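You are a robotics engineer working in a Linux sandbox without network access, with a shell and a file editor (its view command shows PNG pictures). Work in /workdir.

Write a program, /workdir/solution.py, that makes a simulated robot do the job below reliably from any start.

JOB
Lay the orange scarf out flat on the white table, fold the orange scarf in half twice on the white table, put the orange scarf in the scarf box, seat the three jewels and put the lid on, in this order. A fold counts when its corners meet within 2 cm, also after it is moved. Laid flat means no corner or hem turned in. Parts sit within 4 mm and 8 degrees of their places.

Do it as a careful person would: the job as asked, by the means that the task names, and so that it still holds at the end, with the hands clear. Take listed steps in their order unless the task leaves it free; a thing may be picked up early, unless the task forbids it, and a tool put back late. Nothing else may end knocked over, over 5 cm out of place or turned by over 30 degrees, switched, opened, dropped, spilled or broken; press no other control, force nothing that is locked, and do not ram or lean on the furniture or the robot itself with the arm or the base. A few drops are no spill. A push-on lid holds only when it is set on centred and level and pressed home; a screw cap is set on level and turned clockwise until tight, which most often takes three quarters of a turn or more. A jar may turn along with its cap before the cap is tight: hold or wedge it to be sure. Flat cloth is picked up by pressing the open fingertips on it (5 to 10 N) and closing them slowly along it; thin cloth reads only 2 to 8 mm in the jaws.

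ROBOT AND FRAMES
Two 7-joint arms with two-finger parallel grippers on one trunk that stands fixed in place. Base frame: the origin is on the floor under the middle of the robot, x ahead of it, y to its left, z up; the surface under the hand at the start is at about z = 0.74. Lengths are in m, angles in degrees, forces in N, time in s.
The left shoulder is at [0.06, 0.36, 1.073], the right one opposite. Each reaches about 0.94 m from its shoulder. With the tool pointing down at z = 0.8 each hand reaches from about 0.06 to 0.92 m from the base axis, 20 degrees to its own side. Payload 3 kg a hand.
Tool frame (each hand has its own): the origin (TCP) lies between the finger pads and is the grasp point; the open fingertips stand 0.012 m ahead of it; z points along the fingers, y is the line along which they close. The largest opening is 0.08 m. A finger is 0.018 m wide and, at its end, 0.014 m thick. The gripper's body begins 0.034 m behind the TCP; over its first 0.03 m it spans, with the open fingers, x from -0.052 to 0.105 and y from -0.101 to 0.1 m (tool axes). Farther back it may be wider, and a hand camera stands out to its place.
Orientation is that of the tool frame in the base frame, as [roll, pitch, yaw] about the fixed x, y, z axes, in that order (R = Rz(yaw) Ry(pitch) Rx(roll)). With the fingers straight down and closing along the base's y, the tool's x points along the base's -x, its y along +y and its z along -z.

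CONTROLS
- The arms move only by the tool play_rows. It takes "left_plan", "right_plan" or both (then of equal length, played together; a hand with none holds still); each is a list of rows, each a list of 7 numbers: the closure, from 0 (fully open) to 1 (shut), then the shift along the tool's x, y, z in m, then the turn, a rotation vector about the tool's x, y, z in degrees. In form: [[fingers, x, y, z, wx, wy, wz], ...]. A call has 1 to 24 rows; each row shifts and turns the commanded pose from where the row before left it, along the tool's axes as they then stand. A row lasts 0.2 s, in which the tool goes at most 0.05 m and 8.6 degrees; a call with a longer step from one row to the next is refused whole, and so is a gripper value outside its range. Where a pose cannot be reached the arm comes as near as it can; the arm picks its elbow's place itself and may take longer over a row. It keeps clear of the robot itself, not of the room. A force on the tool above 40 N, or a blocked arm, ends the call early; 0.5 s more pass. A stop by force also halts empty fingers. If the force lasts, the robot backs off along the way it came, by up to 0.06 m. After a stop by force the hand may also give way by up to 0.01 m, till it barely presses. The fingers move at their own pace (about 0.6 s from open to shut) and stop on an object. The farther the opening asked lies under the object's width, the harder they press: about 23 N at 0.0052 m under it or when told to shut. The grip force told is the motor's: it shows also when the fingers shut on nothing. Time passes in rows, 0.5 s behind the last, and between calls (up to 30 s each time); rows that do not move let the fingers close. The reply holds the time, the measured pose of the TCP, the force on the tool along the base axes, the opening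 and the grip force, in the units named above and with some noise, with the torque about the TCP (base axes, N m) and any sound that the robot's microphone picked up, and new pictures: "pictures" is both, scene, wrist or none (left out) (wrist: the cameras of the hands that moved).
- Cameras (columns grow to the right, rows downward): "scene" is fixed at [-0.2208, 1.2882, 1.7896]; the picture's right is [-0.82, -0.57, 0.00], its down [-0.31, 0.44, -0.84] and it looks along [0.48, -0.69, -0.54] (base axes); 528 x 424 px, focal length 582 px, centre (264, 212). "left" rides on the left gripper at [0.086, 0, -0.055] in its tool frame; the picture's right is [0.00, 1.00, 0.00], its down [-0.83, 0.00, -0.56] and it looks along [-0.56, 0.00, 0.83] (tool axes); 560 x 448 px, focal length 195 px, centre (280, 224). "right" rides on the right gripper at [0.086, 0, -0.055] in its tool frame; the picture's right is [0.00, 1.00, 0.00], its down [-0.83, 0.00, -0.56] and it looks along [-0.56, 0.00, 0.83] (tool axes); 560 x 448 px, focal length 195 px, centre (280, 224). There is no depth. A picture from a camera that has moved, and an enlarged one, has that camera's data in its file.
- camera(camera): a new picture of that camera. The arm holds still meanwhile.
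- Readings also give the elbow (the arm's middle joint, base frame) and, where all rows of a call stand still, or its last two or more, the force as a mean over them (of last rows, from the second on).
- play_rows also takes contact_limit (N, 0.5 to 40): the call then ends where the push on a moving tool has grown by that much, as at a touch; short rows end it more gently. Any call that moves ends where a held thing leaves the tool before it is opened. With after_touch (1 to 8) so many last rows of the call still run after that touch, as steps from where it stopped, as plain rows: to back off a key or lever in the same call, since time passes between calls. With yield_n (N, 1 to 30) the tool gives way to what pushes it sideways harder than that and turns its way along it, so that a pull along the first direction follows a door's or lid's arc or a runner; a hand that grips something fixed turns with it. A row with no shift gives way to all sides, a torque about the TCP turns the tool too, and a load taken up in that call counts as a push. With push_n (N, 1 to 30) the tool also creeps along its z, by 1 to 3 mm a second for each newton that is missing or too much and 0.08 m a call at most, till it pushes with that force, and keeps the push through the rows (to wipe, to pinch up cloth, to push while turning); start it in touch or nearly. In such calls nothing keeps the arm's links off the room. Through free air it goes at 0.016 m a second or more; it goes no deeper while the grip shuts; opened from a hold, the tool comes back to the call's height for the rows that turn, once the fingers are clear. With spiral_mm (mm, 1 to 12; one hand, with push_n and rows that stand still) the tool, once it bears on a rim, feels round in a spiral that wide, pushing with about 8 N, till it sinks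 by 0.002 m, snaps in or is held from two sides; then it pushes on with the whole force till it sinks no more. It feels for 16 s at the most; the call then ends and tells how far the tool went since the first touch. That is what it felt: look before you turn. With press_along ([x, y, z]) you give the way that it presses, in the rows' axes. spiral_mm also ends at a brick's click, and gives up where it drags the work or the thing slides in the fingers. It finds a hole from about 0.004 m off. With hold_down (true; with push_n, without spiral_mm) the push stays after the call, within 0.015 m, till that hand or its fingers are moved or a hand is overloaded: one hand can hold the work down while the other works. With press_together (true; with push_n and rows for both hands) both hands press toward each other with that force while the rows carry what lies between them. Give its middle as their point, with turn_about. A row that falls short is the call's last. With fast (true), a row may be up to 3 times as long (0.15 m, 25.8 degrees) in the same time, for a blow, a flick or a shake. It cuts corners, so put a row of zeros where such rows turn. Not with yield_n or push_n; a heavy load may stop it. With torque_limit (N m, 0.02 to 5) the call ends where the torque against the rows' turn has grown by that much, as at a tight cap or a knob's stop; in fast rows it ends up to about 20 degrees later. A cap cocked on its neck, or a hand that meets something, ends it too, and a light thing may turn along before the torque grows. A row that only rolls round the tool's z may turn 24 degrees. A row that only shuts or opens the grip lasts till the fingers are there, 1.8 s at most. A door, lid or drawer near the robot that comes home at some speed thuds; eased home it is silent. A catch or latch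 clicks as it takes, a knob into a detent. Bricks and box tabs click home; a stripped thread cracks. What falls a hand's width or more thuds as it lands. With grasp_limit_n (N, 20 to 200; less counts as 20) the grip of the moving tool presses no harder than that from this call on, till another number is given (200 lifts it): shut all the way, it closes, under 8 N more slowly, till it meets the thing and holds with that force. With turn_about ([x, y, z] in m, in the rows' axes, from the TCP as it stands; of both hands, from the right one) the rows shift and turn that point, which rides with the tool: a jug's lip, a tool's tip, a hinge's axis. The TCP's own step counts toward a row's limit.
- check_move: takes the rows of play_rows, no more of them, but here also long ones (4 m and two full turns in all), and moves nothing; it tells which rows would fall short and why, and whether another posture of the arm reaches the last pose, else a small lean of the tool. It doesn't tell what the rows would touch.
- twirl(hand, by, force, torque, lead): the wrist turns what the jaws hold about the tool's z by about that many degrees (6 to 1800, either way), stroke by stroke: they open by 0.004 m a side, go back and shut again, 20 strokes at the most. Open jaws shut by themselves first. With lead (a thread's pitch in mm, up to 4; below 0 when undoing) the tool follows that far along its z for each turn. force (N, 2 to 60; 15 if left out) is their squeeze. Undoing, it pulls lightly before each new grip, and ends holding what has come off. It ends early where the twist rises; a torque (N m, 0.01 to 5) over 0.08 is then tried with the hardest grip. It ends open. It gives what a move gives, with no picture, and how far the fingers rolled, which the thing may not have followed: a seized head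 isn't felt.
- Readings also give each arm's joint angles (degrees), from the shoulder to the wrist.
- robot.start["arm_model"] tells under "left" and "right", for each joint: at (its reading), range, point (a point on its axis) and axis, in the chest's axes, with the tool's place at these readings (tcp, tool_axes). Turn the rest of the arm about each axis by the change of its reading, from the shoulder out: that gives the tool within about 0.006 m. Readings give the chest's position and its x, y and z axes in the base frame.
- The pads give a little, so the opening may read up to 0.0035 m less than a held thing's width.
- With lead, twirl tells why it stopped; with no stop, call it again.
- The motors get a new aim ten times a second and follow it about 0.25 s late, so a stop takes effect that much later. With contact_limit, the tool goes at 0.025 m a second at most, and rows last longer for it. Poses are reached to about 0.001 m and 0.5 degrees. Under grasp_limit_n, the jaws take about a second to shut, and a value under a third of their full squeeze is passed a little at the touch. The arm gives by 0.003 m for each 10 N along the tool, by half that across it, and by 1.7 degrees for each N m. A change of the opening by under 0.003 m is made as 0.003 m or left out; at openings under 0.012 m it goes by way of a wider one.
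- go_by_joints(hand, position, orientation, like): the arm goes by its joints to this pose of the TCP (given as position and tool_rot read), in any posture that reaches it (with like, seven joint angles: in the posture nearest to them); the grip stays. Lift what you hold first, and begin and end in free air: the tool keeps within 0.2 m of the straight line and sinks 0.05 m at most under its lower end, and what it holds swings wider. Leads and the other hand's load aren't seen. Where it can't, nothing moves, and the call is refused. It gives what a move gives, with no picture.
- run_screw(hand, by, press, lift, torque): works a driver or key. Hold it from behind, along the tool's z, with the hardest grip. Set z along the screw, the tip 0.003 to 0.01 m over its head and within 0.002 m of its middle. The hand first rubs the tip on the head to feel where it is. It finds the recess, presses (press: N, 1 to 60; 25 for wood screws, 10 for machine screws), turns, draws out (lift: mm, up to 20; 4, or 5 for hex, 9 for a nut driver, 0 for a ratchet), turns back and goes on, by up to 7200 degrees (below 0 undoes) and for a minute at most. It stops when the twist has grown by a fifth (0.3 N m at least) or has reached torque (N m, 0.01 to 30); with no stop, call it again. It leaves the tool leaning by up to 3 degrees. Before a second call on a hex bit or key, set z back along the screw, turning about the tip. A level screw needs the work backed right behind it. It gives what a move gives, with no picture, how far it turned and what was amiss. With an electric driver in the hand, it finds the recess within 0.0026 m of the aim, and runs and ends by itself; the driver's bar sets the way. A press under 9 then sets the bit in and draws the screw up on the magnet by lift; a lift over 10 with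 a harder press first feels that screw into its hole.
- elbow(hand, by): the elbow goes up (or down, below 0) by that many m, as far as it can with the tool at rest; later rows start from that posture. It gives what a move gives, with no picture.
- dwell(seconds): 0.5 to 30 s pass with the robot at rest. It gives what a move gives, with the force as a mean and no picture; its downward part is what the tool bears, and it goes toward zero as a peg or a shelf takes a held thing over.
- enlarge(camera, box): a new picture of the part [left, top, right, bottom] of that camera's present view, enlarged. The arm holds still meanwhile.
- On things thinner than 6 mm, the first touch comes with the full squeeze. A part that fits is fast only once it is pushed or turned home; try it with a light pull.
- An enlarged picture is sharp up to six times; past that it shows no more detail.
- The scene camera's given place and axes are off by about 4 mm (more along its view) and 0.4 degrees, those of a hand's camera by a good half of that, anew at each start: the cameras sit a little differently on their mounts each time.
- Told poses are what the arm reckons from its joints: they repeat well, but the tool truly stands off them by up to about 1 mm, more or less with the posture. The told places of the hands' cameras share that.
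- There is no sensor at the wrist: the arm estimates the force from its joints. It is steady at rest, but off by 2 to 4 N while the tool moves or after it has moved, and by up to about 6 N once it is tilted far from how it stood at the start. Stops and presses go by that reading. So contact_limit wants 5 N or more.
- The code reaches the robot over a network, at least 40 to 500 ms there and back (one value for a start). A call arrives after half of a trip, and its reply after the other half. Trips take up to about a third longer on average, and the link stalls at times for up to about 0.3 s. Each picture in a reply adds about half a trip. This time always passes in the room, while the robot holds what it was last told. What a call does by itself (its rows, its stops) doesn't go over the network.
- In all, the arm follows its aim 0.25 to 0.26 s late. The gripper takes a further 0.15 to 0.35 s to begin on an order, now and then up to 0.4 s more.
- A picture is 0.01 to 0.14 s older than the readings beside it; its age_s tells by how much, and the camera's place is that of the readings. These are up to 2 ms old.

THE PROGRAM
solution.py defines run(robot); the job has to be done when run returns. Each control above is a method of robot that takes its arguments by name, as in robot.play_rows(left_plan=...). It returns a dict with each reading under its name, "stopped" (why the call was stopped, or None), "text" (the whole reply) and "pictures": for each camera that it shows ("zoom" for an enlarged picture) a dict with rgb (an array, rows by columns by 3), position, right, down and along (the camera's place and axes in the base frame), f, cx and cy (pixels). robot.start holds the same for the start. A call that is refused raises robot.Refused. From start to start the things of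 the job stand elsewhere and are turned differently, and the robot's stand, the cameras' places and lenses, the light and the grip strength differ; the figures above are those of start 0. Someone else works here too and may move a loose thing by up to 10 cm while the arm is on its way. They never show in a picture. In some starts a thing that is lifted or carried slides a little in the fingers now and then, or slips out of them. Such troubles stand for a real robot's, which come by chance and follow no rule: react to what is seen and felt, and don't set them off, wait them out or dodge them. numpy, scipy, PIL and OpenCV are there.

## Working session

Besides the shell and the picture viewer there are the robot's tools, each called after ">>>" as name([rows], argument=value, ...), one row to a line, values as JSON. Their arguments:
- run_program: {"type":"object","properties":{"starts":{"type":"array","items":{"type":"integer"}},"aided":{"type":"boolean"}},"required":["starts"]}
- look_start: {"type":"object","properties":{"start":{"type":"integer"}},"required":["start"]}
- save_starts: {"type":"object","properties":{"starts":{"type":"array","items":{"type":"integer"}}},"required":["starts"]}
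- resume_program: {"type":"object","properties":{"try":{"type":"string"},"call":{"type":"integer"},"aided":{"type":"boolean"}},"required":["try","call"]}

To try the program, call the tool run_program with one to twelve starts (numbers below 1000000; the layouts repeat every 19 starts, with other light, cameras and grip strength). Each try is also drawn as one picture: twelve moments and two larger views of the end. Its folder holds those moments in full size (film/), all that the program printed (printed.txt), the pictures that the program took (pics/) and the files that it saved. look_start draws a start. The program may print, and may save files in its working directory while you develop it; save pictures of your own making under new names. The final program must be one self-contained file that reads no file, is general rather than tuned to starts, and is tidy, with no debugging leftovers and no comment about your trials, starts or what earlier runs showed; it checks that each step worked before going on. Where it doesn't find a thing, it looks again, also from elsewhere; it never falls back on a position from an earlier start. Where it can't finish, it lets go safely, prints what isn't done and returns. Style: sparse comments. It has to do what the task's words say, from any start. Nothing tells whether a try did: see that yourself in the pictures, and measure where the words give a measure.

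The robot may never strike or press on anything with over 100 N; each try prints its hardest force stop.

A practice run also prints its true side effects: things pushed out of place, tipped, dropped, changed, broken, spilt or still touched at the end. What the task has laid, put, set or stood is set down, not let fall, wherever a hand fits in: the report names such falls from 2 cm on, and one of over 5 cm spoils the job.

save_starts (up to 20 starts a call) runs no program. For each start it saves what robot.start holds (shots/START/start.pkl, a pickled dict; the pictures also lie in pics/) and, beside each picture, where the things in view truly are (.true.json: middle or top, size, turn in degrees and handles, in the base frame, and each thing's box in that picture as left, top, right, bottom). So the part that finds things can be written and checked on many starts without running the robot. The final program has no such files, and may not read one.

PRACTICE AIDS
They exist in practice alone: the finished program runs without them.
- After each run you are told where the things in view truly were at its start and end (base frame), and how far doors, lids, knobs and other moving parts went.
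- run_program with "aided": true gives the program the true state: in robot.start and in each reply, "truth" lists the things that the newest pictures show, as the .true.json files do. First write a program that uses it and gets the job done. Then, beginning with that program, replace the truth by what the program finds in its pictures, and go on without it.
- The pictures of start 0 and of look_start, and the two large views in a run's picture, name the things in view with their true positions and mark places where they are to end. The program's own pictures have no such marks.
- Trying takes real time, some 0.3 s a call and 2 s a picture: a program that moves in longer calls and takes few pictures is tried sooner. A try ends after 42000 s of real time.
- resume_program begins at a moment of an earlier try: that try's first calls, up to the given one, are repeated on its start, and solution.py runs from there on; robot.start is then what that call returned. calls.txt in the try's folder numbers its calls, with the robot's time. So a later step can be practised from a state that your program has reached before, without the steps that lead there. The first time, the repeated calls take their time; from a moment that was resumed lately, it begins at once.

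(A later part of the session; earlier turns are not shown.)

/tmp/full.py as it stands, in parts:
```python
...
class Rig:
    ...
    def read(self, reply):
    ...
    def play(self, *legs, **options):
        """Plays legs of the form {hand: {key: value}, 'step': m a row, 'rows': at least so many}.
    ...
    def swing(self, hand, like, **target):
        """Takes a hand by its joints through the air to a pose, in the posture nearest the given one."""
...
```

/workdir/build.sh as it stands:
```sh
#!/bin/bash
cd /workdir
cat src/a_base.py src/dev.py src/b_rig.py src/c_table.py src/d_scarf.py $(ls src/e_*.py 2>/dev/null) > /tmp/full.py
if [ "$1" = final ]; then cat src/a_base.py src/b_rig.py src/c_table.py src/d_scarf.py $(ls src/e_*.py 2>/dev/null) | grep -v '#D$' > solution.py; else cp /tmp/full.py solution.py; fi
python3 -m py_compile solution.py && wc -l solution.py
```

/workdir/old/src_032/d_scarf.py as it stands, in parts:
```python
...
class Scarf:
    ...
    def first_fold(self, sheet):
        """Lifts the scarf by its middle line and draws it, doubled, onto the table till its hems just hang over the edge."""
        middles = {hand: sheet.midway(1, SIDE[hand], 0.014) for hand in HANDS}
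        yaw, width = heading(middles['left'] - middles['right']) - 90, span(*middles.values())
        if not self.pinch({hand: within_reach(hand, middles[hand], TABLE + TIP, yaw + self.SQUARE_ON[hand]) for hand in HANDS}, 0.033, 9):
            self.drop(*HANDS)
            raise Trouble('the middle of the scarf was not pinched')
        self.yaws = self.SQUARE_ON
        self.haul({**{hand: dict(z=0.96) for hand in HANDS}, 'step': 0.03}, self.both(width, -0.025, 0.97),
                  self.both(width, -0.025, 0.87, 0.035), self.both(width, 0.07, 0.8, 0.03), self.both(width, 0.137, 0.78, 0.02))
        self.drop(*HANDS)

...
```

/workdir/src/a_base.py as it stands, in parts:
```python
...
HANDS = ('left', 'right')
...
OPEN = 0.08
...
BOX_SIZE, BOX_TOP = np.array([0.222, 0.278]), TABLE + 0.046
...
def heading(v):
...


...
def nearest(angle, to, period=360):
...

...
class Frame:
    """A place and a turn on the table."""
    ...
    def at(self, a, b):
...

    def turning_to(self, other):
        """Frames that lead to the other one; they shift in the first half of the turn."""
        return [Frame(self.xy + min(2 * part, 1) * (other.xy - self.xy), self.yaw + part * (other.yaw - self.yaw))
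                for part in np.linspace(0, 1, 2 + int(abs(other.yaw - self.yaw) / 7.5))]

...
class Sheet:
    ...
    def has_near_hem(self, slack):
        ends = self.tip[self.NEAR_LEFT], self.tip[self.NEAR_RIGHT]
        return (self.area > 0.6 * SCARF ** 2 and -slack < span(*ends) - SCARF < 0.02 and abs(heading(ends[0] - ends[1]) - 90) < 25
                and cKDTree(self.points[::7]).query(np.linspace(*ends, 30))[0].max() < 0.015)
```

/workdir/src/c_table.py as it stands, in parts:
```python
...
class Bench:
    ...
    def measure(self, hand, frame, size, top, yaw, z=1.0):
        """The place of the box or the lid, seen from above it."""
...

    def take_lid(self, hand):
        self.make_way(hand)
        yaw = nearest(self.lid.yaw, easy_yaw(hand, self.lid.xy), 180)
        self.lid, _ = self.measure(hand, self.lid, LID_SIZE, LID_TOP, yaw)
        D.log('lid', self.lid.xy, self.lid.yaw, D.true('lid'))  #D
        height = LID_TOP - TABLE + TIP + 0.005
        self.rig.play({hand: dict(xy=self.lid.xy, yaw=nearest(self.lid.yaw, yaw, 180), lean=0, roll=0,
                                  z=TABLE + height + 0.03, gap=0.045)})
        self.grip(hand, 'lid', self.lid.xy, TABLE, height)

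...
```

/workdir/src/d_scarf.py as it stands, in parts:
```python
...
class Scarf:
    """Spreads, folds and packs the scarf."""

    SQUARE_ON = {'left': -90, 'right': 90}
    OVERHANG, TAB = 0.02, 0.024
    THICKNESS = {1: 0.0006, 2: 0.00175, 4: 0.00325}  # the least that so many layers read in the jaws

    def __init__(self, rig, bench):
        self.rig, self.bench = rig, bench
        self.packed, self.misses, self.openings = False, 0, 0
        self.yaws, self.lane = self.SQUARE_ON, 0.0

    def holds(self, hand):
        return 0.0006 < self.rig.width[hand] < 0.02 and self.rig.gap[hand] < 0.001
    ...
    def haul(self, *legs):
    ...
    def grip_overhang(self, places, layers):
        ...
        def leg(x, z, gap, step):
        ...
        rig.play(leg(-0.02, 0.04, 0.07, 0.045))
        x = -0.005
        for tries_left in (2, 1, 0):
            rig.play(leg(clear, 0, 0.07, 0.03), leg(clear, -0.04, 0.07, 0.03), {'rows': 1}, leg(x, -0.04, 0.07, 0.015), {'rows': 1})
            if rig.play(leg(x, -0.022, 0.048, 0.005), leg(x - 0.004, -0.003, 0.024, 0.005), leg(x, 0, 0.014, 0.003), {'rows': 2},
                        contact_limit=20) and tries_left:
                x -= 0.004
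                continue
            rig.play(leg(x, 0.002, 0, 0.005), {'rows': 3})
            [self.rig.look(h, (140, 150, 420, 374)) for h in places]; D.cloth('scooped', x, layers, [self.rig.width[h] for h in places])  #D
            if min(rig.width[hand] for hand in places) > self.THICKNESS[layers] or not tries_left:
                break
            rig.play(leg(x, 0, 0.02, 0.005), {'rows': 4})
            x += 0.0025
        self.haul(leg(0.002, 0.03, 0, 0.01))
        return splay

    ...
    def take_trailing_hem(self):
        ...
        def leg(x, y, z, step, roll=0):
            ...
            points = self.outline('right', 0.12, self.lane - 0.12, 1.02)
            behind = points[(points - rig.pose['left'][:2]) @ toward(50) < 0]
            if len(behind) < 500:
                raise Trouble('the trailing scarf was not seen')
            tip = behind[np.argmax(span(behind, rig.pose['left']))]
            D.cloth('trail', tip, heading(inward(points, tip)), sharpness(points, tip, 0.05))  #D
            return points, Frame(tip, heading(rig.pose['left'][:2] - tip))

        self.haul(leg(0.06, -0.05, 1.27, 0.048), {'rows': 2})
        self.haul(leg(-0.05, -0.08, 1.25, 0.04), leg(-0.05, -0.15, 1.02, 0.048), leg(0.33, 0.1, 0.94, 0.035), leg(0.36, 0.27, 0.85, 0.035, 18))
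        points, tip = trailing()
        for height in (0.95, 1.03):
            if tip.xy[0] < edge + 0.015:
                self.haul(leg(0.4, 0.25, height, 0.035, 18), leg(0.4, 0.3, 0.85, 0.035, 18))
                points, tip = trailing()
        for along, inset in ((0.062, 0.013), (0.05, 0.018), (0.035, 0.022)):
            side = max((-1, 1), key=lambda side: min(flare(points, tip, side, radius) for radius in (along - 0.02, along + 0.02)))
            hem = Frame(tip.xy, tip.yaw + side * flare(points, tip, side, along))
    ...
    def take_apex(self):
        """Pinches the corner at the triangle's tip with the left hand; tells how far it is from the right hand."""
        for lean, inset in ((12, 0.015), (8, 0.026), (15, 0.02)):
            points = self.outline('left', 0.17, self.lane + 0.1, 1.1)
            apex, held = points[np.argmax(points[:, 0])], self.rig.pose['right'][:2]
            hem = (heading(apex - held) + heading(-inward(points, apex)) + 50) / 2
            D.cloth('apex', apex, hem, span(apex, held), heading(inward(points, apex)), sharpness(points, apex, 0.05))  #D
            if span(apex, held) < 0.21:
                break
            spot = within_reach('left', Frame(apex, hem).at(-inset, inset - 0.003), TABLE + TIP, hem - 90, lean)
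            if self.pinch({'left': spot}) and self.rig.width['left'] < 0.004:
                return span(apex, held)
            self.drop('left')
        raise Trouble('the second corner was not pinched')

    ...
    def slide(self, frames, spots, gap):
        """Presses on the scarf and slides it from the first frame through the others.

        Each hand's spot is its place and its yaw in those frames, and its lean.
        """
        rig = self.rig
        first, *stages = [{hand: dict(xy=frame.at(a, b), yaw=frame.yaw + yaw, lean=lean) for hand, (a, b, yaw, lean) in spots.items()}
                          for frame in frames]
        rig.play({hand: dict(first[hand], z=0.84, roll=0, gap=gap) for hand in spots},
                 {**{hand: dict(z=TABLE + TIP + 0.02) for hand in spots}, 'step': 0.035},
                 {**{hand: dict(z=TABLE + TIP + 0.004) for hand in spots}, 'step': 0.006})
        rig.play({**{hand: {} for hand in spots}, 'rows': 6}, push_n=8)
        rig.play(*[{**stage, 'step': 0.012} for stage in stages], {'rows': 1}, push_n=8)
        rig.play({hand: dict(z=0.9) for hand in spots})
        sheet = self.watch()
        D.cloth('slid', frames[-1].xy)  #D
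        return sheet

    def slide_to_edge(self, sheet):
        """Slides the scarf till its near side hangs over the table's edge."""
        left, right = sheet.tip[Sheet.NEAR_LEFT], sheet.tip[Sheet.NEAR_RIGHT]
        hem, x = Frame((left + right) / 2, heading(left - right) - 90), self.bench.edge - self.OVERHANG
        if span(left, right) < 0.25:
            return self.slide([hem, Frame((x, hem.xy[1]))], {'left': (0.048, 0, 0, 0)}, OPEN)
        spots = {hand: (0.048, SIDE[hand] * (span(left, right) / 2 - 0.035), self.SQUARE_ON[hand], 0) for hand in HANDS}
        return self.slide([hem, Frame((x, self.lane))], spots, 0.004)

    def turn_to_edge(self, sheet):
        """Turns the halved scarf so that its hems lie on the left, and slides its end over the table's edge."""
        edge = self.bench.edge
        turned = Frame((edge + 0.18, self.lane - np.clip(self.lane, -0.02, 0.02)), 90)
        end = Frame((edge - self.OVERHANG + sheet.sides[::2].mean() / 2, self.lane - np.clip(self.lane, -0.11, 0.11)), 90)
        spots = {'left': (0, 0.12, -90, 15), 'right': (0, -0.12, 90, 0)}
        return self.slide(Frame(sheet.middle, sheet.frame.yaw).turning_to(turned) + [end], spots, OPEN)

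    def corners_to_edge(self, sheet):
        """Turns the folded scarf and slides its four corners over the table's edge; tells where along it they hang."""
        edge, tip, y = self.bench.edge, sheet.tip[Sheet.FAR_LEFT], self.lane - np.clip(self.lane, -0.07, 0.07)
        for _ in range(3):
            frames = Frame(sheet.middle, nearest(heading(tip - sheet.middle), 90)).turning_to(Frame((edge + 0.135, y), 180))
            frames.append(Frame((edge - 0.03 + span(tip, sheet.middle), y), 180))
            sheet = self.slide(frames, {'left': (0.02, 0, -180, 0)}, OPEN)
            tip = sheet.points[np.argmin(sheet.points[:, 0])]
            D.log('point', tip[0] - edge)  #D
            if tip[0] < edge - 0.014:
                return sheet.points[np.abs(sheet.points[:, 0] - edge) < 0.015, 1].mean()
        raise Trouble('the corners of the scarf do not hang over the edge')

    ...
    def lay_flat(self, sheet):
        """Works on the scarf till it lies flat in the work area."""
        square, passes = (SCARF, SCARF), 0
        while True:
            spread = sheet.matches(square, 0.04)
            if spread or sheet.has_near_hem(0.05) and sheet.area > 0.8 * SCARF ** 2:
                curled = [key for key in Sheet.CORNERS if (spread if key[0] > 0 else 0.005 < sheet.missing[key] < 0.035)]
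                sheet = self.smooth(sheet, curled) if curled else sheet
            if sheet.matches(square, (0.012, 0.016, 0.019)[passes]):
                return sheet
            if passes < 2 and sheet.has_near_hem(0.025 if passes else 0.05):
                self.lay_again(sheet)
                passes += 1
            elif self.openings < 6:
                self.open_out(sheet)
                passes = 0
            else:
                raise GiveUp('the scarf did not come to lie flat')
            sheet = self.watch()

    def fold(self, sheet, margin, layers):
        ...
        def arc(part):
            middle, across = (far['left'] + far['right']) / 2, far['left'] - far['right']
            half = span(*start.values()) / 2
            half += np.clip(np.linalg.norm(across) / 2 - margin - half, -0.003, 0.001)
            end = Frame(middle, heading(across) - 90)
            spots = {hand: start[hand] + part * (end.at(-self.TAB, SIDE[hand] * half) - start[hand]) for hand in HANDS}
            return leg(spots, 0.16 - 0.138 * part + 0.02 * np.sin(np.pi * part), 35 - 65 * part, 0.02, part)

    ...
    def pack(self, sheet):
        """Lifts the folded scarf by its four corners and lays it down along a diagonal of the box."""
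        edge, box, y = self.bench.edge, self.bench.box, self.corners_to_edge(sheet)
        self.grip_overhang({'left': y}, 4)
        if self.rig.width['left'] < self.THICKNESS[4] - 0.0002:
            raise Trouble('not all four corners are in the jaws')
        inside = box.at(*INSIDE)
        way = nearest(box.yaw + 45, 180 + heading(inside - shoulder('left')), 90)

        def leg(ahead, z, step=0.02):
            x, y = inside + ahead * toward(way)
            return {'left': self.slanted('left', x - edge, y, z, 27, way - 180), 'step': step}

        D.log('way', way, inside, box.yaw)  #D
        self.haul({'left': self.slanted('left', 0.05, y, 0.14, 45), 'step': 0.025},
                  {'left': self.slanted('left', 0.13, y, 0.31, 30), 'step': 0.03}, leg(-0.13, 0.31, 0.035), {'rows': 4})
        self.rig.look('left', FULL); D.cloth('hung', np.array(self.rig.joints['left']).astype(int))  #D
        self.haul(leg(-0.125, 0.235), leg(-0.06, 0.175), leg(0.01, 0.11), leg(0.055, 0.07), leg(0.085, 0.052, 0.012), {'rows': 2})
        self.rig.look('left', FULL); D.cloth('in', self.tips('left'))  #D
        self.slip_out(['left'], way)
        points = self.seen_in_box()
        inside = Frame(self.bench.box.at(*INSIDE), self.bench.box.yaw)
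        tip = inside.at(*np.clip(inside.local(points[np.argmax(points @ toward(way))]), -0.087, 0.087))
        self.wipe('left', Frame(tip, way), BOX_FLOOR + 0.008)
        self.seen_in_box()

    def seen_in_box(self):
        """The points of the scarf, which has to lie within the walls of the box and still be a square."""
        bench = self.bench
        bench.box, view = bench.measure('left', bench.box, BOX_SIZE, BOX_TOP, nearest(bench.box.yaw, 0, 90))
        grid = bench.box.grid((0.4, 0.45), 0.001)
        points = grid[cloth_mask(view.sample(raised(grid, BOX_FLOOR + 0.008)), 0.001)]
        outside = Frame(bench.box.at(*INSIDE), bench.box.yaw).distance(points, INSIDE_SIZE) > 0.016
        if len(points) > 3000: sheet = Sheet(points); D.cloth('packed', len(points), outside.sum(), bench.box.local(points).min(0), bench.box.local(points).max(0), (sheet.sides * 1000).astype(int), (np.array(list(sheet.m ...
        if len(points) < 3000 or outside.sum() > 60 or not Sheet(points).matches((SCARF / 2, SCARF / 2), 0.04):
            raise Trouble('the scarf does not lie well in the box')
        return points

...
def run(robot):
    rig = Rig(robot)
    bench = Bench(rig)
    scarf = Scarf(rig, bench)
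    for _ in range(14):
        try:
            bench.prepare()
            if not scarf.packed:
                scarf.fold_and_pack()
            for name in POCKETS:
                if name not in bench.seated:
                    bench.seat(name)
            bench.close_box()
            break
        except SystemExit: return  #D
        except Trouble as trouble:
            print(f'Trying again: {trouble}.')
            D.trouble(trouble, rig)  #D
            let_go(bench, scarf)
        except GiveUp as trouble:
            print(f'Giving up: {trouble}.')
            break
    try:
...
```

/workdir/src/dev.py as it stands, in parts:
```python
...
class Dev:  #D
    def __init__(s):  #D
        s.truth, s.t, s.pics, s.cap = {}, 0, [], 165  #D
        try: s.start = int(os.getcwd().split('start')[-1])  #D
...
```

```bash
cd /workdir && python3 - <<'EOF'
import re
def sub(path, pairs):
    s=open(path).read()
    for a,b in pairs:
        assert s.count(a)==1,(path,a,s.count(a))
        s=s.replace(a,b)
    open(path,'w').write(s)
sub('src/a_base.py',[
('''    def turning_to(self, other):
        """Frames that lead to the other one; they shift in the first half of the turn."""
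        return [Frame(self.xy + min(2 * part, 1) * (other.xy - self.xy),''',
'''    def turning_to(self, other, share=0.5):
        """Frames that lead to the other one; they shift during this first share of the turn."""
        return [Frame(self.xy + min(part / share, 1) * (other.xy - self.xy),'''),
("abs(heading(ends[0] - ends[1]) - 90) < 25","abs(heading(ends[0] - ends[1]) - 90) < 40"),
])
sub('src/d_scarf.py',[
("    OVERHANG, TAB = 0.02, 0.024\n",
 "    OVERHANG = 0.02\n    SHORT_OF = {1: 0.0215, 2: 0.018}  # where the fingertips end before the far hem, by the layers that they fold over\n"),
("end.at(-self.TAB,","end.at(-self.SHORT_OF[layers],"),
("rig.play(leg(x, 0.002, 0, 0.005), {'rows': 3})","rig.play(leg(x, 0.002, 0, 0.005), {'rows': 6})"),
("        self.haul(leg(0.06, -0.05, 1.27, 0.048), {'rows': 2})\n",
 "        rig.swing('right', [-39, -20, 0, 145, 0, 55, -39])\n        self.haul(leg(0.06, -0.05, 1.27, 0.048), {'rows': 2})\n"),
("self.rig.width['left'] < 0.004:","self.rig.width['left'] < 0.0028:"),
('''        Each hand's spot is its place and its yaw in those frames, and its lean.
        """
        rig = self.rig
        first, *stages = [{hand: dict(xy=frame.at(a, b), yaw=frame.yaw + yaw, lean=lean) for hand, (a, b, yaw, lean) in spots.items()}
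                          for frame in frames]
''','''        Each hand's spot is its place and its yaw in those frames. Of two hands the left one leans,
        to keep its camera above the box and, when they have turned far, its wrist off the other arm.
        """
        rig = self.rig
        first, *stages = [{hand: dict(xy=frame.at(a, b), yaw=frame.yaw + yaw,
                                      lean=np.interp(frame.yaw, (35, 75), (-5, 15)) if b > 0 else 0)
                           for hand, (a, b, yaw) in spots.items()} for frame in frames]
'''),
("return self.slide([hem, Frame((x, hem.xy[1]))], {'left': (0.048, 0, 0, 0)}, OPEN)",
 "return self.slide([hem, Frame((x, hem.xy[1]))], {'left': (0.048, 0, 0)}, OPEN)"),
("self.SQUARE_ON[hand], 0) for hand in HANDS}\n        return self.slide([hem, Frame((x, self.lane))], spots, 0.004)",
 "self.SQUARE_ON[hand]) for hand in HANDS}\n        return self.slide(hem.turning_to(Frame((x, self.lane)), 1), spots, 0.004)"),
("spots = {'left': (0, 0.12, -90, 15), 'right': (0, -0.12, 90, 0)}","spots = {'left': (0, 0.12, -90), 'right': (0, -0.12, 90)}"),
("{'left': (0.02, 0, -180, 0)}","{'left': (0.02, 0, -180)}"),
("elif self.openings < 6:","elif self.openings < 12:"),
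("        edge, box, y = self.bench.edge, self.bench.box, self.corners_to_edge(sheet)\n",
 "        self.bench.look_at_box()\n        edge, box, y = self.bench.edge, self.bench.box, self.corners_to_edge(sheet)\n"),
("< self.THICKNESS[4] - 0.0002:","< 0.0026:"),
("        bench.box, view = bench.measure('left', bench.box, BOX_SIZE, BOX_TOP, nearest(bench.box.yaw, 0, 90))\n",
 "        view = bench.look_at_box()\n"),
("    for _ in range(14):","    for _ in range(24):"),
])
sub('src/c_table.py',[
("    def take_lid(self, hand):\n",
'''    def look_at_box(self):
        self.box, view = self.measure('left', self.box, BOX_SIZE, BOX_TOP, nearest(self.box.yaw, 0, 90))
        return view

    def take_lid(self, hand):
'''),
])
sub('src/dev.py',[("{}, 0, [], 165","{}, 0, [], 175")])
EOF
grep -h "swing right" runs/047_start1[23]*/log.txt | head -5 | cut -c1-120
./build.sh && mkdir -p /tmp/w && cd /tmp/w && python3 /workdir/dev/mock.py 0 1 2 3 4 5 6 7 8 9 10 11 12 13 14 15 16 17 18 2>&1 | cut -c1-200 | tail -22
```

```text
  200|19 swing right [-129, -59, 123, 64, 47, 77, -90] [0, -13, 2, 136, 0, 56, 2]
  286|25 swing right [18, 4, 2, 129, 0, 45, -68] [22, -8, 4, 154, -127, 27, 57]
  405|35 swing right [26, 3, -5, 130, 0, 46, -69] [23, -8, 2, 154, -127, 27, 57]
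  492|45 swing right [-10, 8, 36, 126, -7, 47, -59] [42, -5, -13, 149, -143, 23, 63]
  271|23 swing right [-32, 5, 52, 130, -6, 46, -65] [20, -9, 3, 155, -131, 26, 59]
1573 solution.py
0 TROUBLE the second corner was not pinched ['<module>', 'fold_and_pack', 'lay_flat', 'g', 'open_out', 'take_apex'] {}
1 TROUBLE the second corner was not pinched ['<module>', 'fold_and_pack', 'lay_flat', 'g', 'open_out', 'take_apex'] {}
2 TROUBLE the second corner was not pinched ['<module>', 'fold_and_pack', 'lay_flat', 'g', 'open_out', 'take_apex'] {}
3 TROUBLE the second corner was not pinched ['<module>', 'fold_and_pack', 'lay_flat', 'g', 'open_out', 'take_apex'] {}
4 TROUBLE the second corner was not pinched ['<module>', 'fold_and_pack', 'lay_flat', 'g', 'open_out', 'take_apex'] {}
5 TROUBLE the second corner was not pinched ['<module>', 'fold_and_pack', 'lay_flat', 'g', 'open_out', 'take_apex'] {}
6 TROUBLE the second corner was not pinched ['<module>', 'fold_and_pack', 'lay_flat', 'g', 'open_out', 'take_apex'] {}
7 TROUBLE the second corner was not pinched ['<module>', 'fold_and_pack', 'lay_flat', 'g', 'open_out', 'take_apex'] {}
8 TROUBLE the second corner was not pinched ['<module>', 'fold_and_pack', 'lay_flat', 'g', 'open_out', 'take_apex'] {}
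9 TROUBLE the second corner was not pinched ['<module>', 'fold_and_pack', 'lay_flat', 'g', 'open_out', 'take_apex'] {}
10 TROUBLE the second corner was not pinched ['<module>', 'fold_and_pack', 'lay_flat', 'g', 'open_out', 'take_apex'] {}
11 TROUBLE the second corner was not pinched ['<module>', 'fold_and_pack', 'lay_flat', 'g', 'open_out', 'take_apex'] {}
12 TROUBLE the second corner was not pinched ['<module>', 'fold_and_pack', 'lay_flat', 'g', 'open_out', 'take_apex'] {}
13 TROUBLE the second corner was not pinched ['<module>', 'fold_and_pack', 'lay_flat', 'g', 'open_out', 'take_apex'] {}
14 TROUBLE the second corner was not pinched ['<module>', 'fold_and_pack', 'lay_flat', 'g', 'open_out', 'take_apex'] {}
15 TROUBLE the second corner was not pinched ['<module>', 'fold_and_pack', 'lay_flat', 'g', 'open_out', 'take_apex'] {}
16 TROUBLE the second corner was not pinched ['<module>', 'fold_and_pack', 'lay_flat', 'g', 'open_out', 'take_apex'] {}
17 TROUBLE the second corner was not pinched ['<module>', 'fold_and_pack', 'lay_flat', 'g', 'open_out', 'take_apex'] {}
18 TROUBLE the second corner was not pinched ['<module>', 'fold_and_pack', 'lay_flat', 'g', 'open_out', 'take_apex'] {}
```

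```bash
cd /workdir && sed -n 60,100p dev/mock.py | cut -c1-260
```

```text
        f=getattr(sc,name); outs=list(outs)
        def g(*a,**k):
            if name in('slide_to_edge','turn_to_edge'): st['p']=outs.pop(0) if len(outs)>1 else outs[0]; return f(*a,**k)
            r=f(*a,**k); st['p']=outs.pop(0) if len(outs)>1 else outs[0]; return r
        setattr(sc,name,g)
    after('pick_up',rect(e+.22,y,.4,.1,40)); after('lay_triangle',tri); after('open_out',near); after('lay_again',rect(e+.21,y,.35,.35))
    after('slide_to_edge',rect(e+.155,y,.35,.35),rect(e+.175,y,.35,.35),rect(e+.155,y,.35,.35),rect(e+.155,y2,.35,.175)); after('turn_to_edge',rect(e+.175,y2,.35,.175))
    after('fold',rect(.54 if e<.4 else .65,y,.175,.35),rect(.54 if e<.4 else .65,y2,.175,.175))
    c2=sc.corners_to_edge
    def cte(sh): st['p']=rect(e+.094,y3,.175,.175,45); return c2(sh)
    sc.corners_to_edge=cte
    def outline(hand,x,yy,z):
        rig.travel(hand,(e+x,yy),z,0,gap=.08); ro.thing=.0035
        return st['p']
    sc.watch=lambda yy=None:(rig.park('right'),S.Sheet(outline('left',.12,sc.lane,1.13)))[1]
    sc.far_corner=lambda h,g:np.array([.63,g[1]+.012*S.SIDE[h]])
    sc.outline=outline
    tc=sc.take_trailing_hem
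    def trail(): ro.thing=.002; return tc()
    sc.take_trailing_hem=trail
    ph=S.Bench.press_home; b.press_home=lambda *a:ph(b,*a) or True
    def seen():
        b.measure('left',b.box,S.BOX_SIZE,S.BOX_TOP,S.nearest(b.box.yaw,0,90)); return rect(*b.box.at(*S.INSIDE),.175,.175,b.box.yaw)
    sc.seen_in_box=seen
    try:
        sc.fold_and_pack(); t1=ro.t
        for n in S.POCKETS: b.seat(n)
        b.close_box(); print(k,'ok',round(e,3),round(y,3),round(t1),round(ro.t),ro.worst)
    except S.Trouble as t: print(k,'TROUBLE',t,[f.name for f in __import__('traceback').extract_tb(sys.exc_info()[2])],ro.worst)
```

```bash
cd /workdir && sed -i "s/ro.thing=.0035$/ro.thing=.0027/" dev/mock.py && cd /tmp/w && python3 /workdir/dev/mock.py 0 1 2 3 4 5 6 7 8 9 10 11 12 13 14 15 16 17 18 2>&1 | cut -c1-200 | tail -22
```

```text
0 ok 0.421 -0.057 589 756 {'GAP grip_overhang': np.float64(0.024), 'GAP fold': np.float64(0.015)}
1 ok 0.371 0.031 585 753 {'GAP grip_overhang': np.float64(0.024), 'GAP fold': np.float64(0.015)}
2 ok 0.371 -0.016 560 757 {'GAP grip_overhang': np.float64(0.024), 'GAP fold': np.float64(0.015)}
3 ok 0.371 0.0 582 727 {'GAP grip_overhang': np.float64(0.024), 'GAP fold': np.float64(0.015)}
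4 ok 0.371 -0.063 558 730 {'GAP grip_overhang': np.float64(0.024), 'GAP fold': np.float64(0.015)}
5 ok 0.421 -0.03 595 767 {'GAP grip_overhang': np.float64(0.024), 'GAP fold': np.float64(0.015)}
6 ok 0.371 0.021 584 725 {'GAP grip_overhang': np.float64(0.024), 'GAP fold': np.float64(0.015)}
7 ok 0.421 -0.034 591 757 {'GAP grip_overhang': np.float64(0.024), 'GAP fold': np.float64(0.015)}
8 ok 0.421 0.068 574 747 {'GAP grip_overhang': np.float64(0.024), 'GAP fold': np.float64(0.015)}
9 ok 0.371 0.049 562 729 {'GAP grip_overhang': np.float64(0.024), 'GAP fold': np.float64(0.015)}
10 ok 0.371 0.025 542 716 {'GAP grip_overhang': np.float64(0.024), 'GAP fold': np.float64(0.015)}
11 ok 0.421 -0.061 586 750 {'GAP grip_overhang': np.float64(0.024), 'GAP fold': np.float64(0.015)}
12 ok 0.371 -0.138 602 740 {'GAP grip_overhang': np.float64(0.024), 'GAP fold': np.float64(0.015)}
13 ok 0.421 -0.006 568 741 {'GAP grip_overhang': np.float64(0.024), 'GAP fold': np.float64(0.015)}
14 ok 0.421 -0.021 562 737 {'GAP grip_overhang': np.float64(0.024), 'GAP fold': np.float64(0.015)}
15 ok 0.371 -0.012 588 750 {'GAP grip_overhang': np.float64(0.024), 'GAP fold': np.float64(0.015)}
16 ok 0.421 -0.095 592 761 {'GAP grip_overhang': np.float64(0.024), 'GAP fold': np.float64(0.015)}
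17 ok 0.421 -0.119 587 760 {'GAP grip_overhang': np.float64(0.024), 'GAP fold': np.float64(0.015)}
18 ok 0.371 -0.078 580 727 {'GAP grip_overhang': np.float64(0.024), 'GAP fold': np.float64(0.015)}
```

>>> run_program(starts=[139,140,141,142,143,144,145,146,147,148,149,150], aided=true)

```text
start 139: the program ran to its end; ended at 1377 s after 534 calls; force stops 0; side effects: gift scarf is still touched; picture: runs/048_start139/film.png
truly, at the start (base frame, m): orange scarf middle [0.591, 0.027, 0.761], its own corners [[0.593, 0.132, 0.742], [0.668, 0.067, 0.741], [0.482, -0.017, 0.741], [0.601, 0.079, 0.789]], 21% lying open; white table top [0.635, 0.04, 0.74], turned 0.0 degrees; scarf box inside top [0.626, 0.367, 0.744], turned 91.0 degrees; scarf box middle [0.626, 0.395, 0.763], turned 1.0 degrees; scarf box lid middle [0.66, -0.38, 0.761], turned -145.0 degrees; scarf ring middle [0.507, 0.072, 0.752], turned -174.0 degrees; round brooch middle [0.579, -0.145, 0.749], turned 126.0 degrees; square brooch middle [0.471, -0.164, 0.749], turned -178.0 degrees
truly, at the end (base frame, m): orange scarf middle [0.582, 0.024, 0.741], its own corners [[0.756, 0.206, 0.741], [0.703, -0.095, 0.741], [0.408, -0.156, 0.741], [0.405, 0.195, 0.747]], 99% lying open; white table top [0.635, 0.04, 0.74], turned 0.0 degrees; scarf box inside top [0.626, 0.367, 0.744], turned 91.0 degrees; scarf box middle [0.626, 0.395, 0.763], turned 1.0 degrees; scarf box lid middle [0.66, -0.38, 0.761], turned -145.0 degrees; scarf ring middle [0.447, 0.551, 0.752], turned -174.0 degrees; round brooch middle [0.447, 0.355, 0.749], turned 126.0 degrees; square brooch middle [0.493, 0.627, 0.749], turned 179.0 degrees; leaflet middle [1.007, 0.04, 0.923],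 turned -90.0 degrees

start 140: the program ran to its end; ended at 901 s after 414 calls; force stops 1, the hardest at 40 N; side effects: none; picture: runs/048_start140/film.png
truly, at the start (base frame, m): orange scarf middle [0.616, 0.0, 0.763], its own corners [[0.624, 0.125, 0.741], [0.702, 0.049, 0.741], [0.566, -0.035, 0.75], [0.618, 0.042, 0.793]], 20% lying open; white table top [0.685, 0.04, 0.74], turned 0.0 degrees; scarf box inside top [0.66, 0.328, 0.744], turned 23.0 degrees; scarf box middle [0.686, 0.339, 0.763], turned -67.0 degrees; scarf box lid middle [0.763, -0.255, 0.761], turned 80.0 degrees; scarf ring middle [0.782, 0.023, 0.752], turned -125.0 degrees; round brooch middle [0.515, -0.177, 0.749], turned -75.0 degrees; square brooch middle [0.475, -0.343, 0.749], turned -76.0 degrees
truly, at the end (base frame, m): orange scarf middle [0.648, 0.335, 0.748], its own corners [[0.544, 0.392, 0.746], [0.546, 0.387, 0.748], [0.539, 0.394, 0.745], [0.55, 0.395, 0.746]], 26% lying open; white table top [0.685, 0.04, 0.74], turned 0.0 degrees; scarf box inside top [0.66, 0.332, 0.744], turned 22.0 degrees; scarf box middle [0.686, 0.342, 0.763], turned -68.0 degrees; scarf box lid middle [0.685, 0.343, 0.789], turned -68.0 degrees; scarf ring middle [0.762, 0.444, 0.768], turned -90.0 degrees; round brooch middle [0.785, 0.381, 0.77], turned -61.0 degrees

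start 141: the program ran to its end; ended at 961 s after 429 calls; force stops 0; side effects: none; picture: runs/048_start141/film.png
truly, at the start (base frame, m): orange scarf middle [0.64, 0.104, 0.762], its own corners [[0.628, 0.217, 0.741], [0.707, 0.137, 0.741], [0.609, 0.08, 0.776], [0.607, 0.17, 0.79]], 21% lying open; white table top [0.685, 0.14, 0.74], turned 0.0 degrees; scarf box inside top [0.708, 0.476, 0.744], turned -74.0 degrees; scarf box middle [0.716, 0.449, 0.763], turned -164.0 degrees; scarf box lid middle [0.675, -0.205, 0.761], turned -90.0 degrees; scarf ring middle [0.482, -0.028, 0.752], turned -168.0 degrees; round brooch middle [0.582, -0.357, 0.749], turned -178.0 degrees; square brooch middle [0.463, -0.232, 0.749], turned -35.0 degrees
truly, at the end (base frame, m): orange scarf middle [0.707, 0.482, 0.749], its own corners [[0.596, 0.543, 0.745], [0.61, 0.542, 0.746], [0.601, 0.54, 0.753], [0.606, 0.533, 0.753]], 25% lying open; white table top [0.685, 0.14, 0.74], turned 0.0 degrees; scarf box inside top [0.708, 0.477, 0.744], turned -74.0 degrees; scarf box middle [0.716, 0.45, 0.763], turned -164.0 degrees; scarf box lid middle [0.715, 0.45, 0.789], turned -164.0 degrees; scarf ring middle [0.812, 0.366, 0.768], turned 110.0 degrees

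start 142: the program ran to its end; ended at 1315 s after 511 calls; force stops 0; side effects: gift scarf is still touched; picture: runs/048_start142/film.png
truly, at the start (base frame, m): orange scarf middle [0.586, 0.075, 0.762], its own corners [[0.602, 0.199, 0.741], [0.679, 0.111, 0.741], [0.544, 0.047, 0.765], [0.608, 0.141, 0.78]], 19% lying open; white table top [0.635, 0.09, 0.74], turned 0.0 degrees; scarf box inside top [0.599, 0.387, 0.744], turned 5.0 degrees; scarf box middle [0.626, 0.389, 0.763], turned -85.0 degrees; scarf box lid middle [0.661, -0.293, 0.761], turned 94.0 degrees; scarf ring middle [0.509, 0.12, 0.752], turned -118.0 degrees; round brooch middle [0.478, -0.457, 0.749], turned -90.0 degrees; square brooch middle [0.647, 0.023, 0.749], turned 83.0 degrees
truly, at the end (base frame, m): orange scarf middle [0.845, 0.053, 0.929], its own corners [[0.837, -0.126, 1.107], [0.855, -0.093, 0.769], [0.845, 0.232, 0.755], [0.84, 0.222, 1.101]], 11% lying open; white table top [0.635, 0.09, 0.74], turned 0.0 degrees; scarf box inside top [0.599, 0.387, 0.744], turned 5.0 degrees; scarf box middle [0.626, 0.389, 0.763], turned -85.0 degrees; scarf box lid middle [0.661, -0.293, 0.761], turned 94.0 degrees; scarf ring middle [0.444, 0.554, 0.752], turned -125.0 degrees; round brooch middle [0.478, -0.457, 0.749], turned -90.0 degrees; square brooch middle [0.446, -0.256, 0.749], turned 83.0 degrees; leaflet middle [1.007, 0.09, 0.923], turned -90.0 degrees

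start 143: the program ran to its end; ended at 1380 s after 562 calls; force stops 2, the hardest at 40 N; side effects: none; picture: runs/048_start143/film.png
truly, at the start (base frame, m): orange scarf middle [0.601, -0.034, 0.759], its own corners [[0.602, 0.106, 0.741], [0.679, 0.024, 0.741], [0.535, -0.069, 0.743], [0.608, 0.03, 0.794]], 21% lying open; white table top [0.635, 0.04, 0.74], turned 0.0 degrees; scarf box inside top [0.737, 0.391, 0.744], turned 117.0 degrees; scarf box middle [0.725, 0.416, 0.763], turned 27.0 degrees; scarf box lid middle [0.684, -0.374, 0.761], turned -30.0 degrees; scarf ring middle [0.432, -0.225, 0.752], turned 99.0 degrees; round brooch middle [0.475, -0.143, 0.749], turned 83.0 degrees; square brooch middle [0.445, -0.373, 0.749], turned -102.0 degrees
truly, at the end (base frame, m): orange scarf middle [0.728, 0.392, 0.748], its own corners [[0.61, 0.433, 0.745], [0.621, 0.435, 0.747], [0.619, 0.433, 0.749], [0.618, 0.426, 0.751]], 26% lying open; white table top [0.635, 0.04, 0.74], turned 0.0 degrees; scarf box inside top [0.736, 0.391, 0.744], turned 116.0 degrees; scarf box middle [0.724, 0.416, 0.763], turned 26.0 degrees; scarf box lid middle [0.724, 0.415, 0.789], turned 26.0 degrees; round brooch middle [0.677, 0.514, 0.77], turned 17.0 degrees

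start 144: the program ran to its end; ended at 989 s after 408 calls; force stops 0; side effects: none; picture: runs/048_start144/film.png
truly, at the start (base frame, m): orange scarf middle [0.616, 0.0, 0.763], its own corners [[0.624, 0.125, 0.741], [0.702, 0.049, 0.741], [0.566, -0.035, 0.75], [0.618, 0.042, 0.793]], 20% lying open; white table top [0.685, 0.04, 0.74], turned 0.0 degrees; scarf box inside top [0.755, 0.299, 0.744], turned 159.0 degrees; scarf box middle [0.729, 0.309, 0.763], turned 69.0 degrees; scarf box lid middle [0.637, -0.392, 0.761], turned 172.0 degrees; scarf ring middle [0.507, -0.147, 0.752], turned -154.0 degrees; round brooch middle [0.461, -0.45, 0.749], turned -79.0 degrees; square brooch middle [0.46, -0.202, 0.749], turned 79.0 degrees
truly, at the end (base frame, m): orange scarf middle [0.76, 0.293, 0.747], its own corners [[0.657, 0.248, 0.745], [0.648, 0.246, 0.757], [0.645, 0.249, 0.751], [0.651, 0.251, 0.746]], 26% lying open; white table top [0.685, 0.04, 0.74], turned 0.0 degrees; scarf box inside top [0.756, 0.3, 0.744], turned 159.0 degrees; scarf box middle [0.73, 0.31, 0.763], turned 69.0 degrees; scarf box lid middle [0.731, 0.311, 0.789], turned 69.0 degrees

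start 145: the program ran to its end; ended at 993 s after 458 calls; force stops 1, the hardest at 50 N; side effects: none; picture: runs/048_start145/film.png
truly, at the start (base frame, m): orange scarf middle [0.566, -0.1, 0.763], its own corners [[0.574, 0.025, 0.741], [0.652, -0.051, 0.741], [0.516, -0.135, 0.75], [0.568, -0.058, 0.793]], 20% lying open; white table top [0.635, -0.06, 0.74], turned 0.0 degrees; scarf box inside top [0.659, 0.209, 0.744], turned 11.0 degrees; scarf box middle [0.686, 0.214, 0.763], turned -79.0 degrees; scarf box lid middle [0.688, -0.461, 0.761], turned -30.0 degrees; scarf ring middle [0.459, -0.026, 0.752], turned 102.0 degrees; round brooch middle [0.44, -0.128, 0.749], turned 3.0 degrees; square brooch middle [0.425, -0.219, 0.749], turned -38.0 degrees
truly, at the end (base frame, m): orange scarf middle [0.689, 0.222, 0.747], its own corners [[0.585, 0.286, 0.746], [0.584, 0.286, 0.745], [0.593, 0.272, 0.757], [0.59, 0.279, 0.747]], 26% lying open; white table top [0.635, -0.06, 0.74], turned 0.0 degrees; scarf box inside top [0.701, 0.221, 0.744], turned 19.0 degrees; scarf box middle [0.727, 0.23, 0.763], turned -71.0 degrees; scarf box lid middle [0.727, 0.23, 0.789], turned 109.0 degrees; scarf ring middle [0.808, 0.329, 0.768], turned 167.0 degrees; round brooch middle [0.831, 0.265, 0.77], turned 44.0 degrees

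start 146: the program ran to its end; ended at 944 s after 394 calls; force stops 0; side effects: none; picture: runs/048_start146/film.png
truly, at the start (base frame, m): orange scarf middle [0.664, -0.002, 0.761], its own corners [[0.662, 0.105, 0.741], [0.753, 0.035, 0.741], [0.572, -0.147, 0.741], [0.681, 0.059, 0.8]], 21% lying open; white table top [0.685, 0.04, 0.74], turned 0.0 degrees; scarf box inside top [0.714, 0.354, 0.744], turned 110.0 degrees; scarf box middle [0.704, 0.38, 0.763], turned 20.0 degrees; scarf box lid middle [0.723, -0.319, 0.761], turned -142.0 degrees; scarf ring middle [0.47, -0.285, 0.752], turned 46.0 degrees; round brooch middle [0.471, 0.092, 0.749], turned 144.0 degrees; square brooch middle [0.495, -0.361, 0.749], turned -63.0 degrees
truly, at the end (base frame, m): orange scarf middle [0.71, 0.35, 0.748], its own corners [[0.607, 0.415, 0.745], [0.613, 0.414, 0.746], [0.607, 0.416, 0.749], [0.61, 0.407, 0.752]], 25% lying open; white table top [0.685, 0.04, 0.74], turned 0.0 degrees; scarf box inside top [0.716, 0.355, 0.744], turned 110.0 degrees; scarf box middle [0.707, 0.382, 0.763], turned 20.0 degrees; scarf box lid middle [0.705, 0.382, 0.789], turned -161.0 degrees; round brooch middle [0.671, 0.484, 0.77], turned 69.0 degrees

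start 147: the program ran to its end; ended at 812 s after 387 calls; force stops 0; side effects: none; picture: runs/048_start147/film.png
truly, at the start (base frame, m): orange scarf middle [0.616, 0.0, 0.763], its own corners [[0.624, 0.125, 0.741], [0.702, 0.049, 0.741], [0.566, -0.035, 0.75], [0.618, 0.042, 0.793]], 20% lying open; white table top [0.685, 0.04, 0.74], turned 0.0 degrees; scarf box inside top [0.653, 0.327, 0.744], turned 78.0 degrees; scarf box middle [0.658, 0.355, 0.763], turned -12.0 degrees; scarf box lid middle [0.684, -0.401, 0.761], turned 107.0 degrees; scarf ring middle [0.5, -0.076, 0.752], turned -1.0 degrees; round brooch middle [0.466, -0.394, 0.749], turned 135.0 degrees; square brooch middle [0.558, -0.163, 0.749], turned 65.0 degrees
truly, at the end (base frame, m): orange scarf middle [0.649, 0.321, 0.748], its own corners [[0.539, 0.266, 0.746], [0.551, 0.269, 0.762], [0.541, 0.271, 0.749], [0.542, 0.272, 0.746]], 26% lying open; white table top [0.685, 0.04, 0.74], turned 0.0 degrees; scarf box inside top [0.652, 0.328, 0.744], turned 77.0 degrees; scarf box middle [0.659, 0.356, 0.763], turned -13.0 degrees; scarf box lid middle [0.658, 0.356, 0.789], turned -13.0 degrees; scarf ring middle [0.618, 0.477, 0.768], turned -92.0 degrees; square brooch middle [0.749, 0.446, 0.77], turned 167.0 degrees

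start 148: the program ran to its end; ended at 1129 s after 478 calls; force stops 1, the hardest at 40 N; side effects: none; picture: runs/048_start148/film.png
truly, at the start (base frame, m): orange scarf middle [0.566, 0.05, 0.763], its own corners [[0.574, 0.175, 0.741], [0.652, 0.099, 0.741], [0.516, 0.015, 0.75], [0.568, 0.092, 0.793]], 20% lying open; white table top [0.635, 0.09, 0.74], turned 0.0 degrees; scarf box inside top [0.652, 0.372, 0.744], turned -157.0 degrees; scarf box middle [0.626, 0.361, 0.763], turned 113.0 degrees; scarf box lid middle [0.661, -0.229, 0.761], turned 97.0 degrees; scarf ring middle [0.412, -0.158, 0.752], turned -131.0 degrees; round brooch middle [0.507, -0.418, 0.749], turned -106.0 degrees; square brooch middle [0.44, -0.063, 0.749], turned -128.0 degrees
truly, at the end (base frame, m): orange scarf middle [0.643, 0.375, 0.747], its own corners [[0.531, 0.421, 0.745], [0.538, 0.418, 0.759], [0.533, 0.424, 0.751], [0.533, 0.425, 0.745]], 26% lying open; white table top [0.635, 0.09, 0.74], turned 0.0 degrees; scarf box inside top [0.652, 0.375, 0.744], turned -156.0 degrees; scarf box middle [0.626, 0.364, 0.763], turned 114.0 degrees; scarf box lid middle [0.626, 0.364, 0.789], turned -66.0 degrees

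start 149: the program ran to its end; ended at 964 s after 426 calls; force stops 0; side effects: none; picture: runs/048_start149/film.png
truly, at the start (base frame, m): orange scarf middle [0.634, -0.006, 0.761], its own corners [[0.633, 0.096, 0.741], [0.718, 0.047, 0.741], [0.602, -0.068, 0.767], [0.615, 0.049, 0.759]], 21% lying open; white table top [0.685, -0.01, 0.74], turned 0.0 degrees; scarf box inside top [0.65, 0.323, 0.744], turned -58.0 degrees; scarf box middle [0.665, 0.299, 0.763], turned -148.0 degrees; scarf box lid middle [0.755, -0.36, 0.761], turned -44.0 degrees; scarf ring middle [0.529, -0.051, 0.752], turned -2.0 degrees; round brooch middle [0.509, -0.43, 0.749], turned -14.0 degrees; square brooch middle [0.46, -0.169, 0.749], turned -103.0 degrees
truly, at the end (base frame, m): orange scarf middle [0.638, 0.324, 0.747], its own corners [[0.522, 0.356, 0.746], [0.53, 0.353, 0.751], [0.519, 0.351, 0.745], [0.522, 0.351, 0.746]], 26% lying open; white table top [0.685, -0.01, 0.74], turned 0.0 degrees; scarf box inside top [0.649, 0.323, 0.744], turned -59.0 degrees; scarf box middle [0.664, 0.299, 0.763], turned -149.0 degrees; scarf box lid middle [0.665, 0.299, 0.789], turned -149.0 degrees; scarf ring middle [0.779, 0.242, 0.768], turned -55.0 degrees; square brooch middle [0.664, 0.171, 0.77], turned -149.0 degrees

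start 150: the program ran to its end; ended at 884 s after 382 calls; force stops 0; side effects: none; picture: runs/048_start150/film.png
truly, at the start (base frame, m): orange scarf middle [0.565, -0.026, 0.759], its own corners [[0.608, 0.077, 0.741], [0.654, -0.004, 0.741], [0.517, -0.048, 0.771], [0.578, 0.024, 0.774]], 20% lying open; white table top [0.685, -0.06, 0.74], turned 0.0 degrees; scarf box inside top [0.743, 0.292, 0.744], turned -71.0 degrees; scarf box middle [0.752, 0.266, 0.763], turned -161.0 degrees; scarf box lid middle [0.754, -0.402, 0.761], turned 89.0 degrees; scarf ring middle [0.487, -0.216, 0.752], turned 30.0 degrees; round brooch middle [0.511, -0.282, 0.749], turned -122.0 degrees; square brooch middle [0.496, -0.482, 0.749], turned 162.0 degrees
truly, at the end (base frame, m): orange scarf middle [0.741, 0.302, 0.75], its own corners [[0.632, 0.346, 0.748], [0.634, 0.337, 0.749], [0.626, 0.339, 0.745], [0.63, 0.337, 0.748]], 25% lying open; white table top [0.685, -0.06, 0.74], turned 0.0 degrees; scarf box inside top [0.745, 0.29, 0.744], turned -72.0 degrees; scarf box middle [0.754, 0.263, 0.763], turned -162.0 degrees; scarf box lid middle [0.754, 0.263, 0.789], turned -162.0 degrees; scarf ring middle [0.853, 0.183, 0.768], turned 41.0 degrees; round brooch middle [0.787, 0.162, 0.77], turned 179.0 degrees
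```

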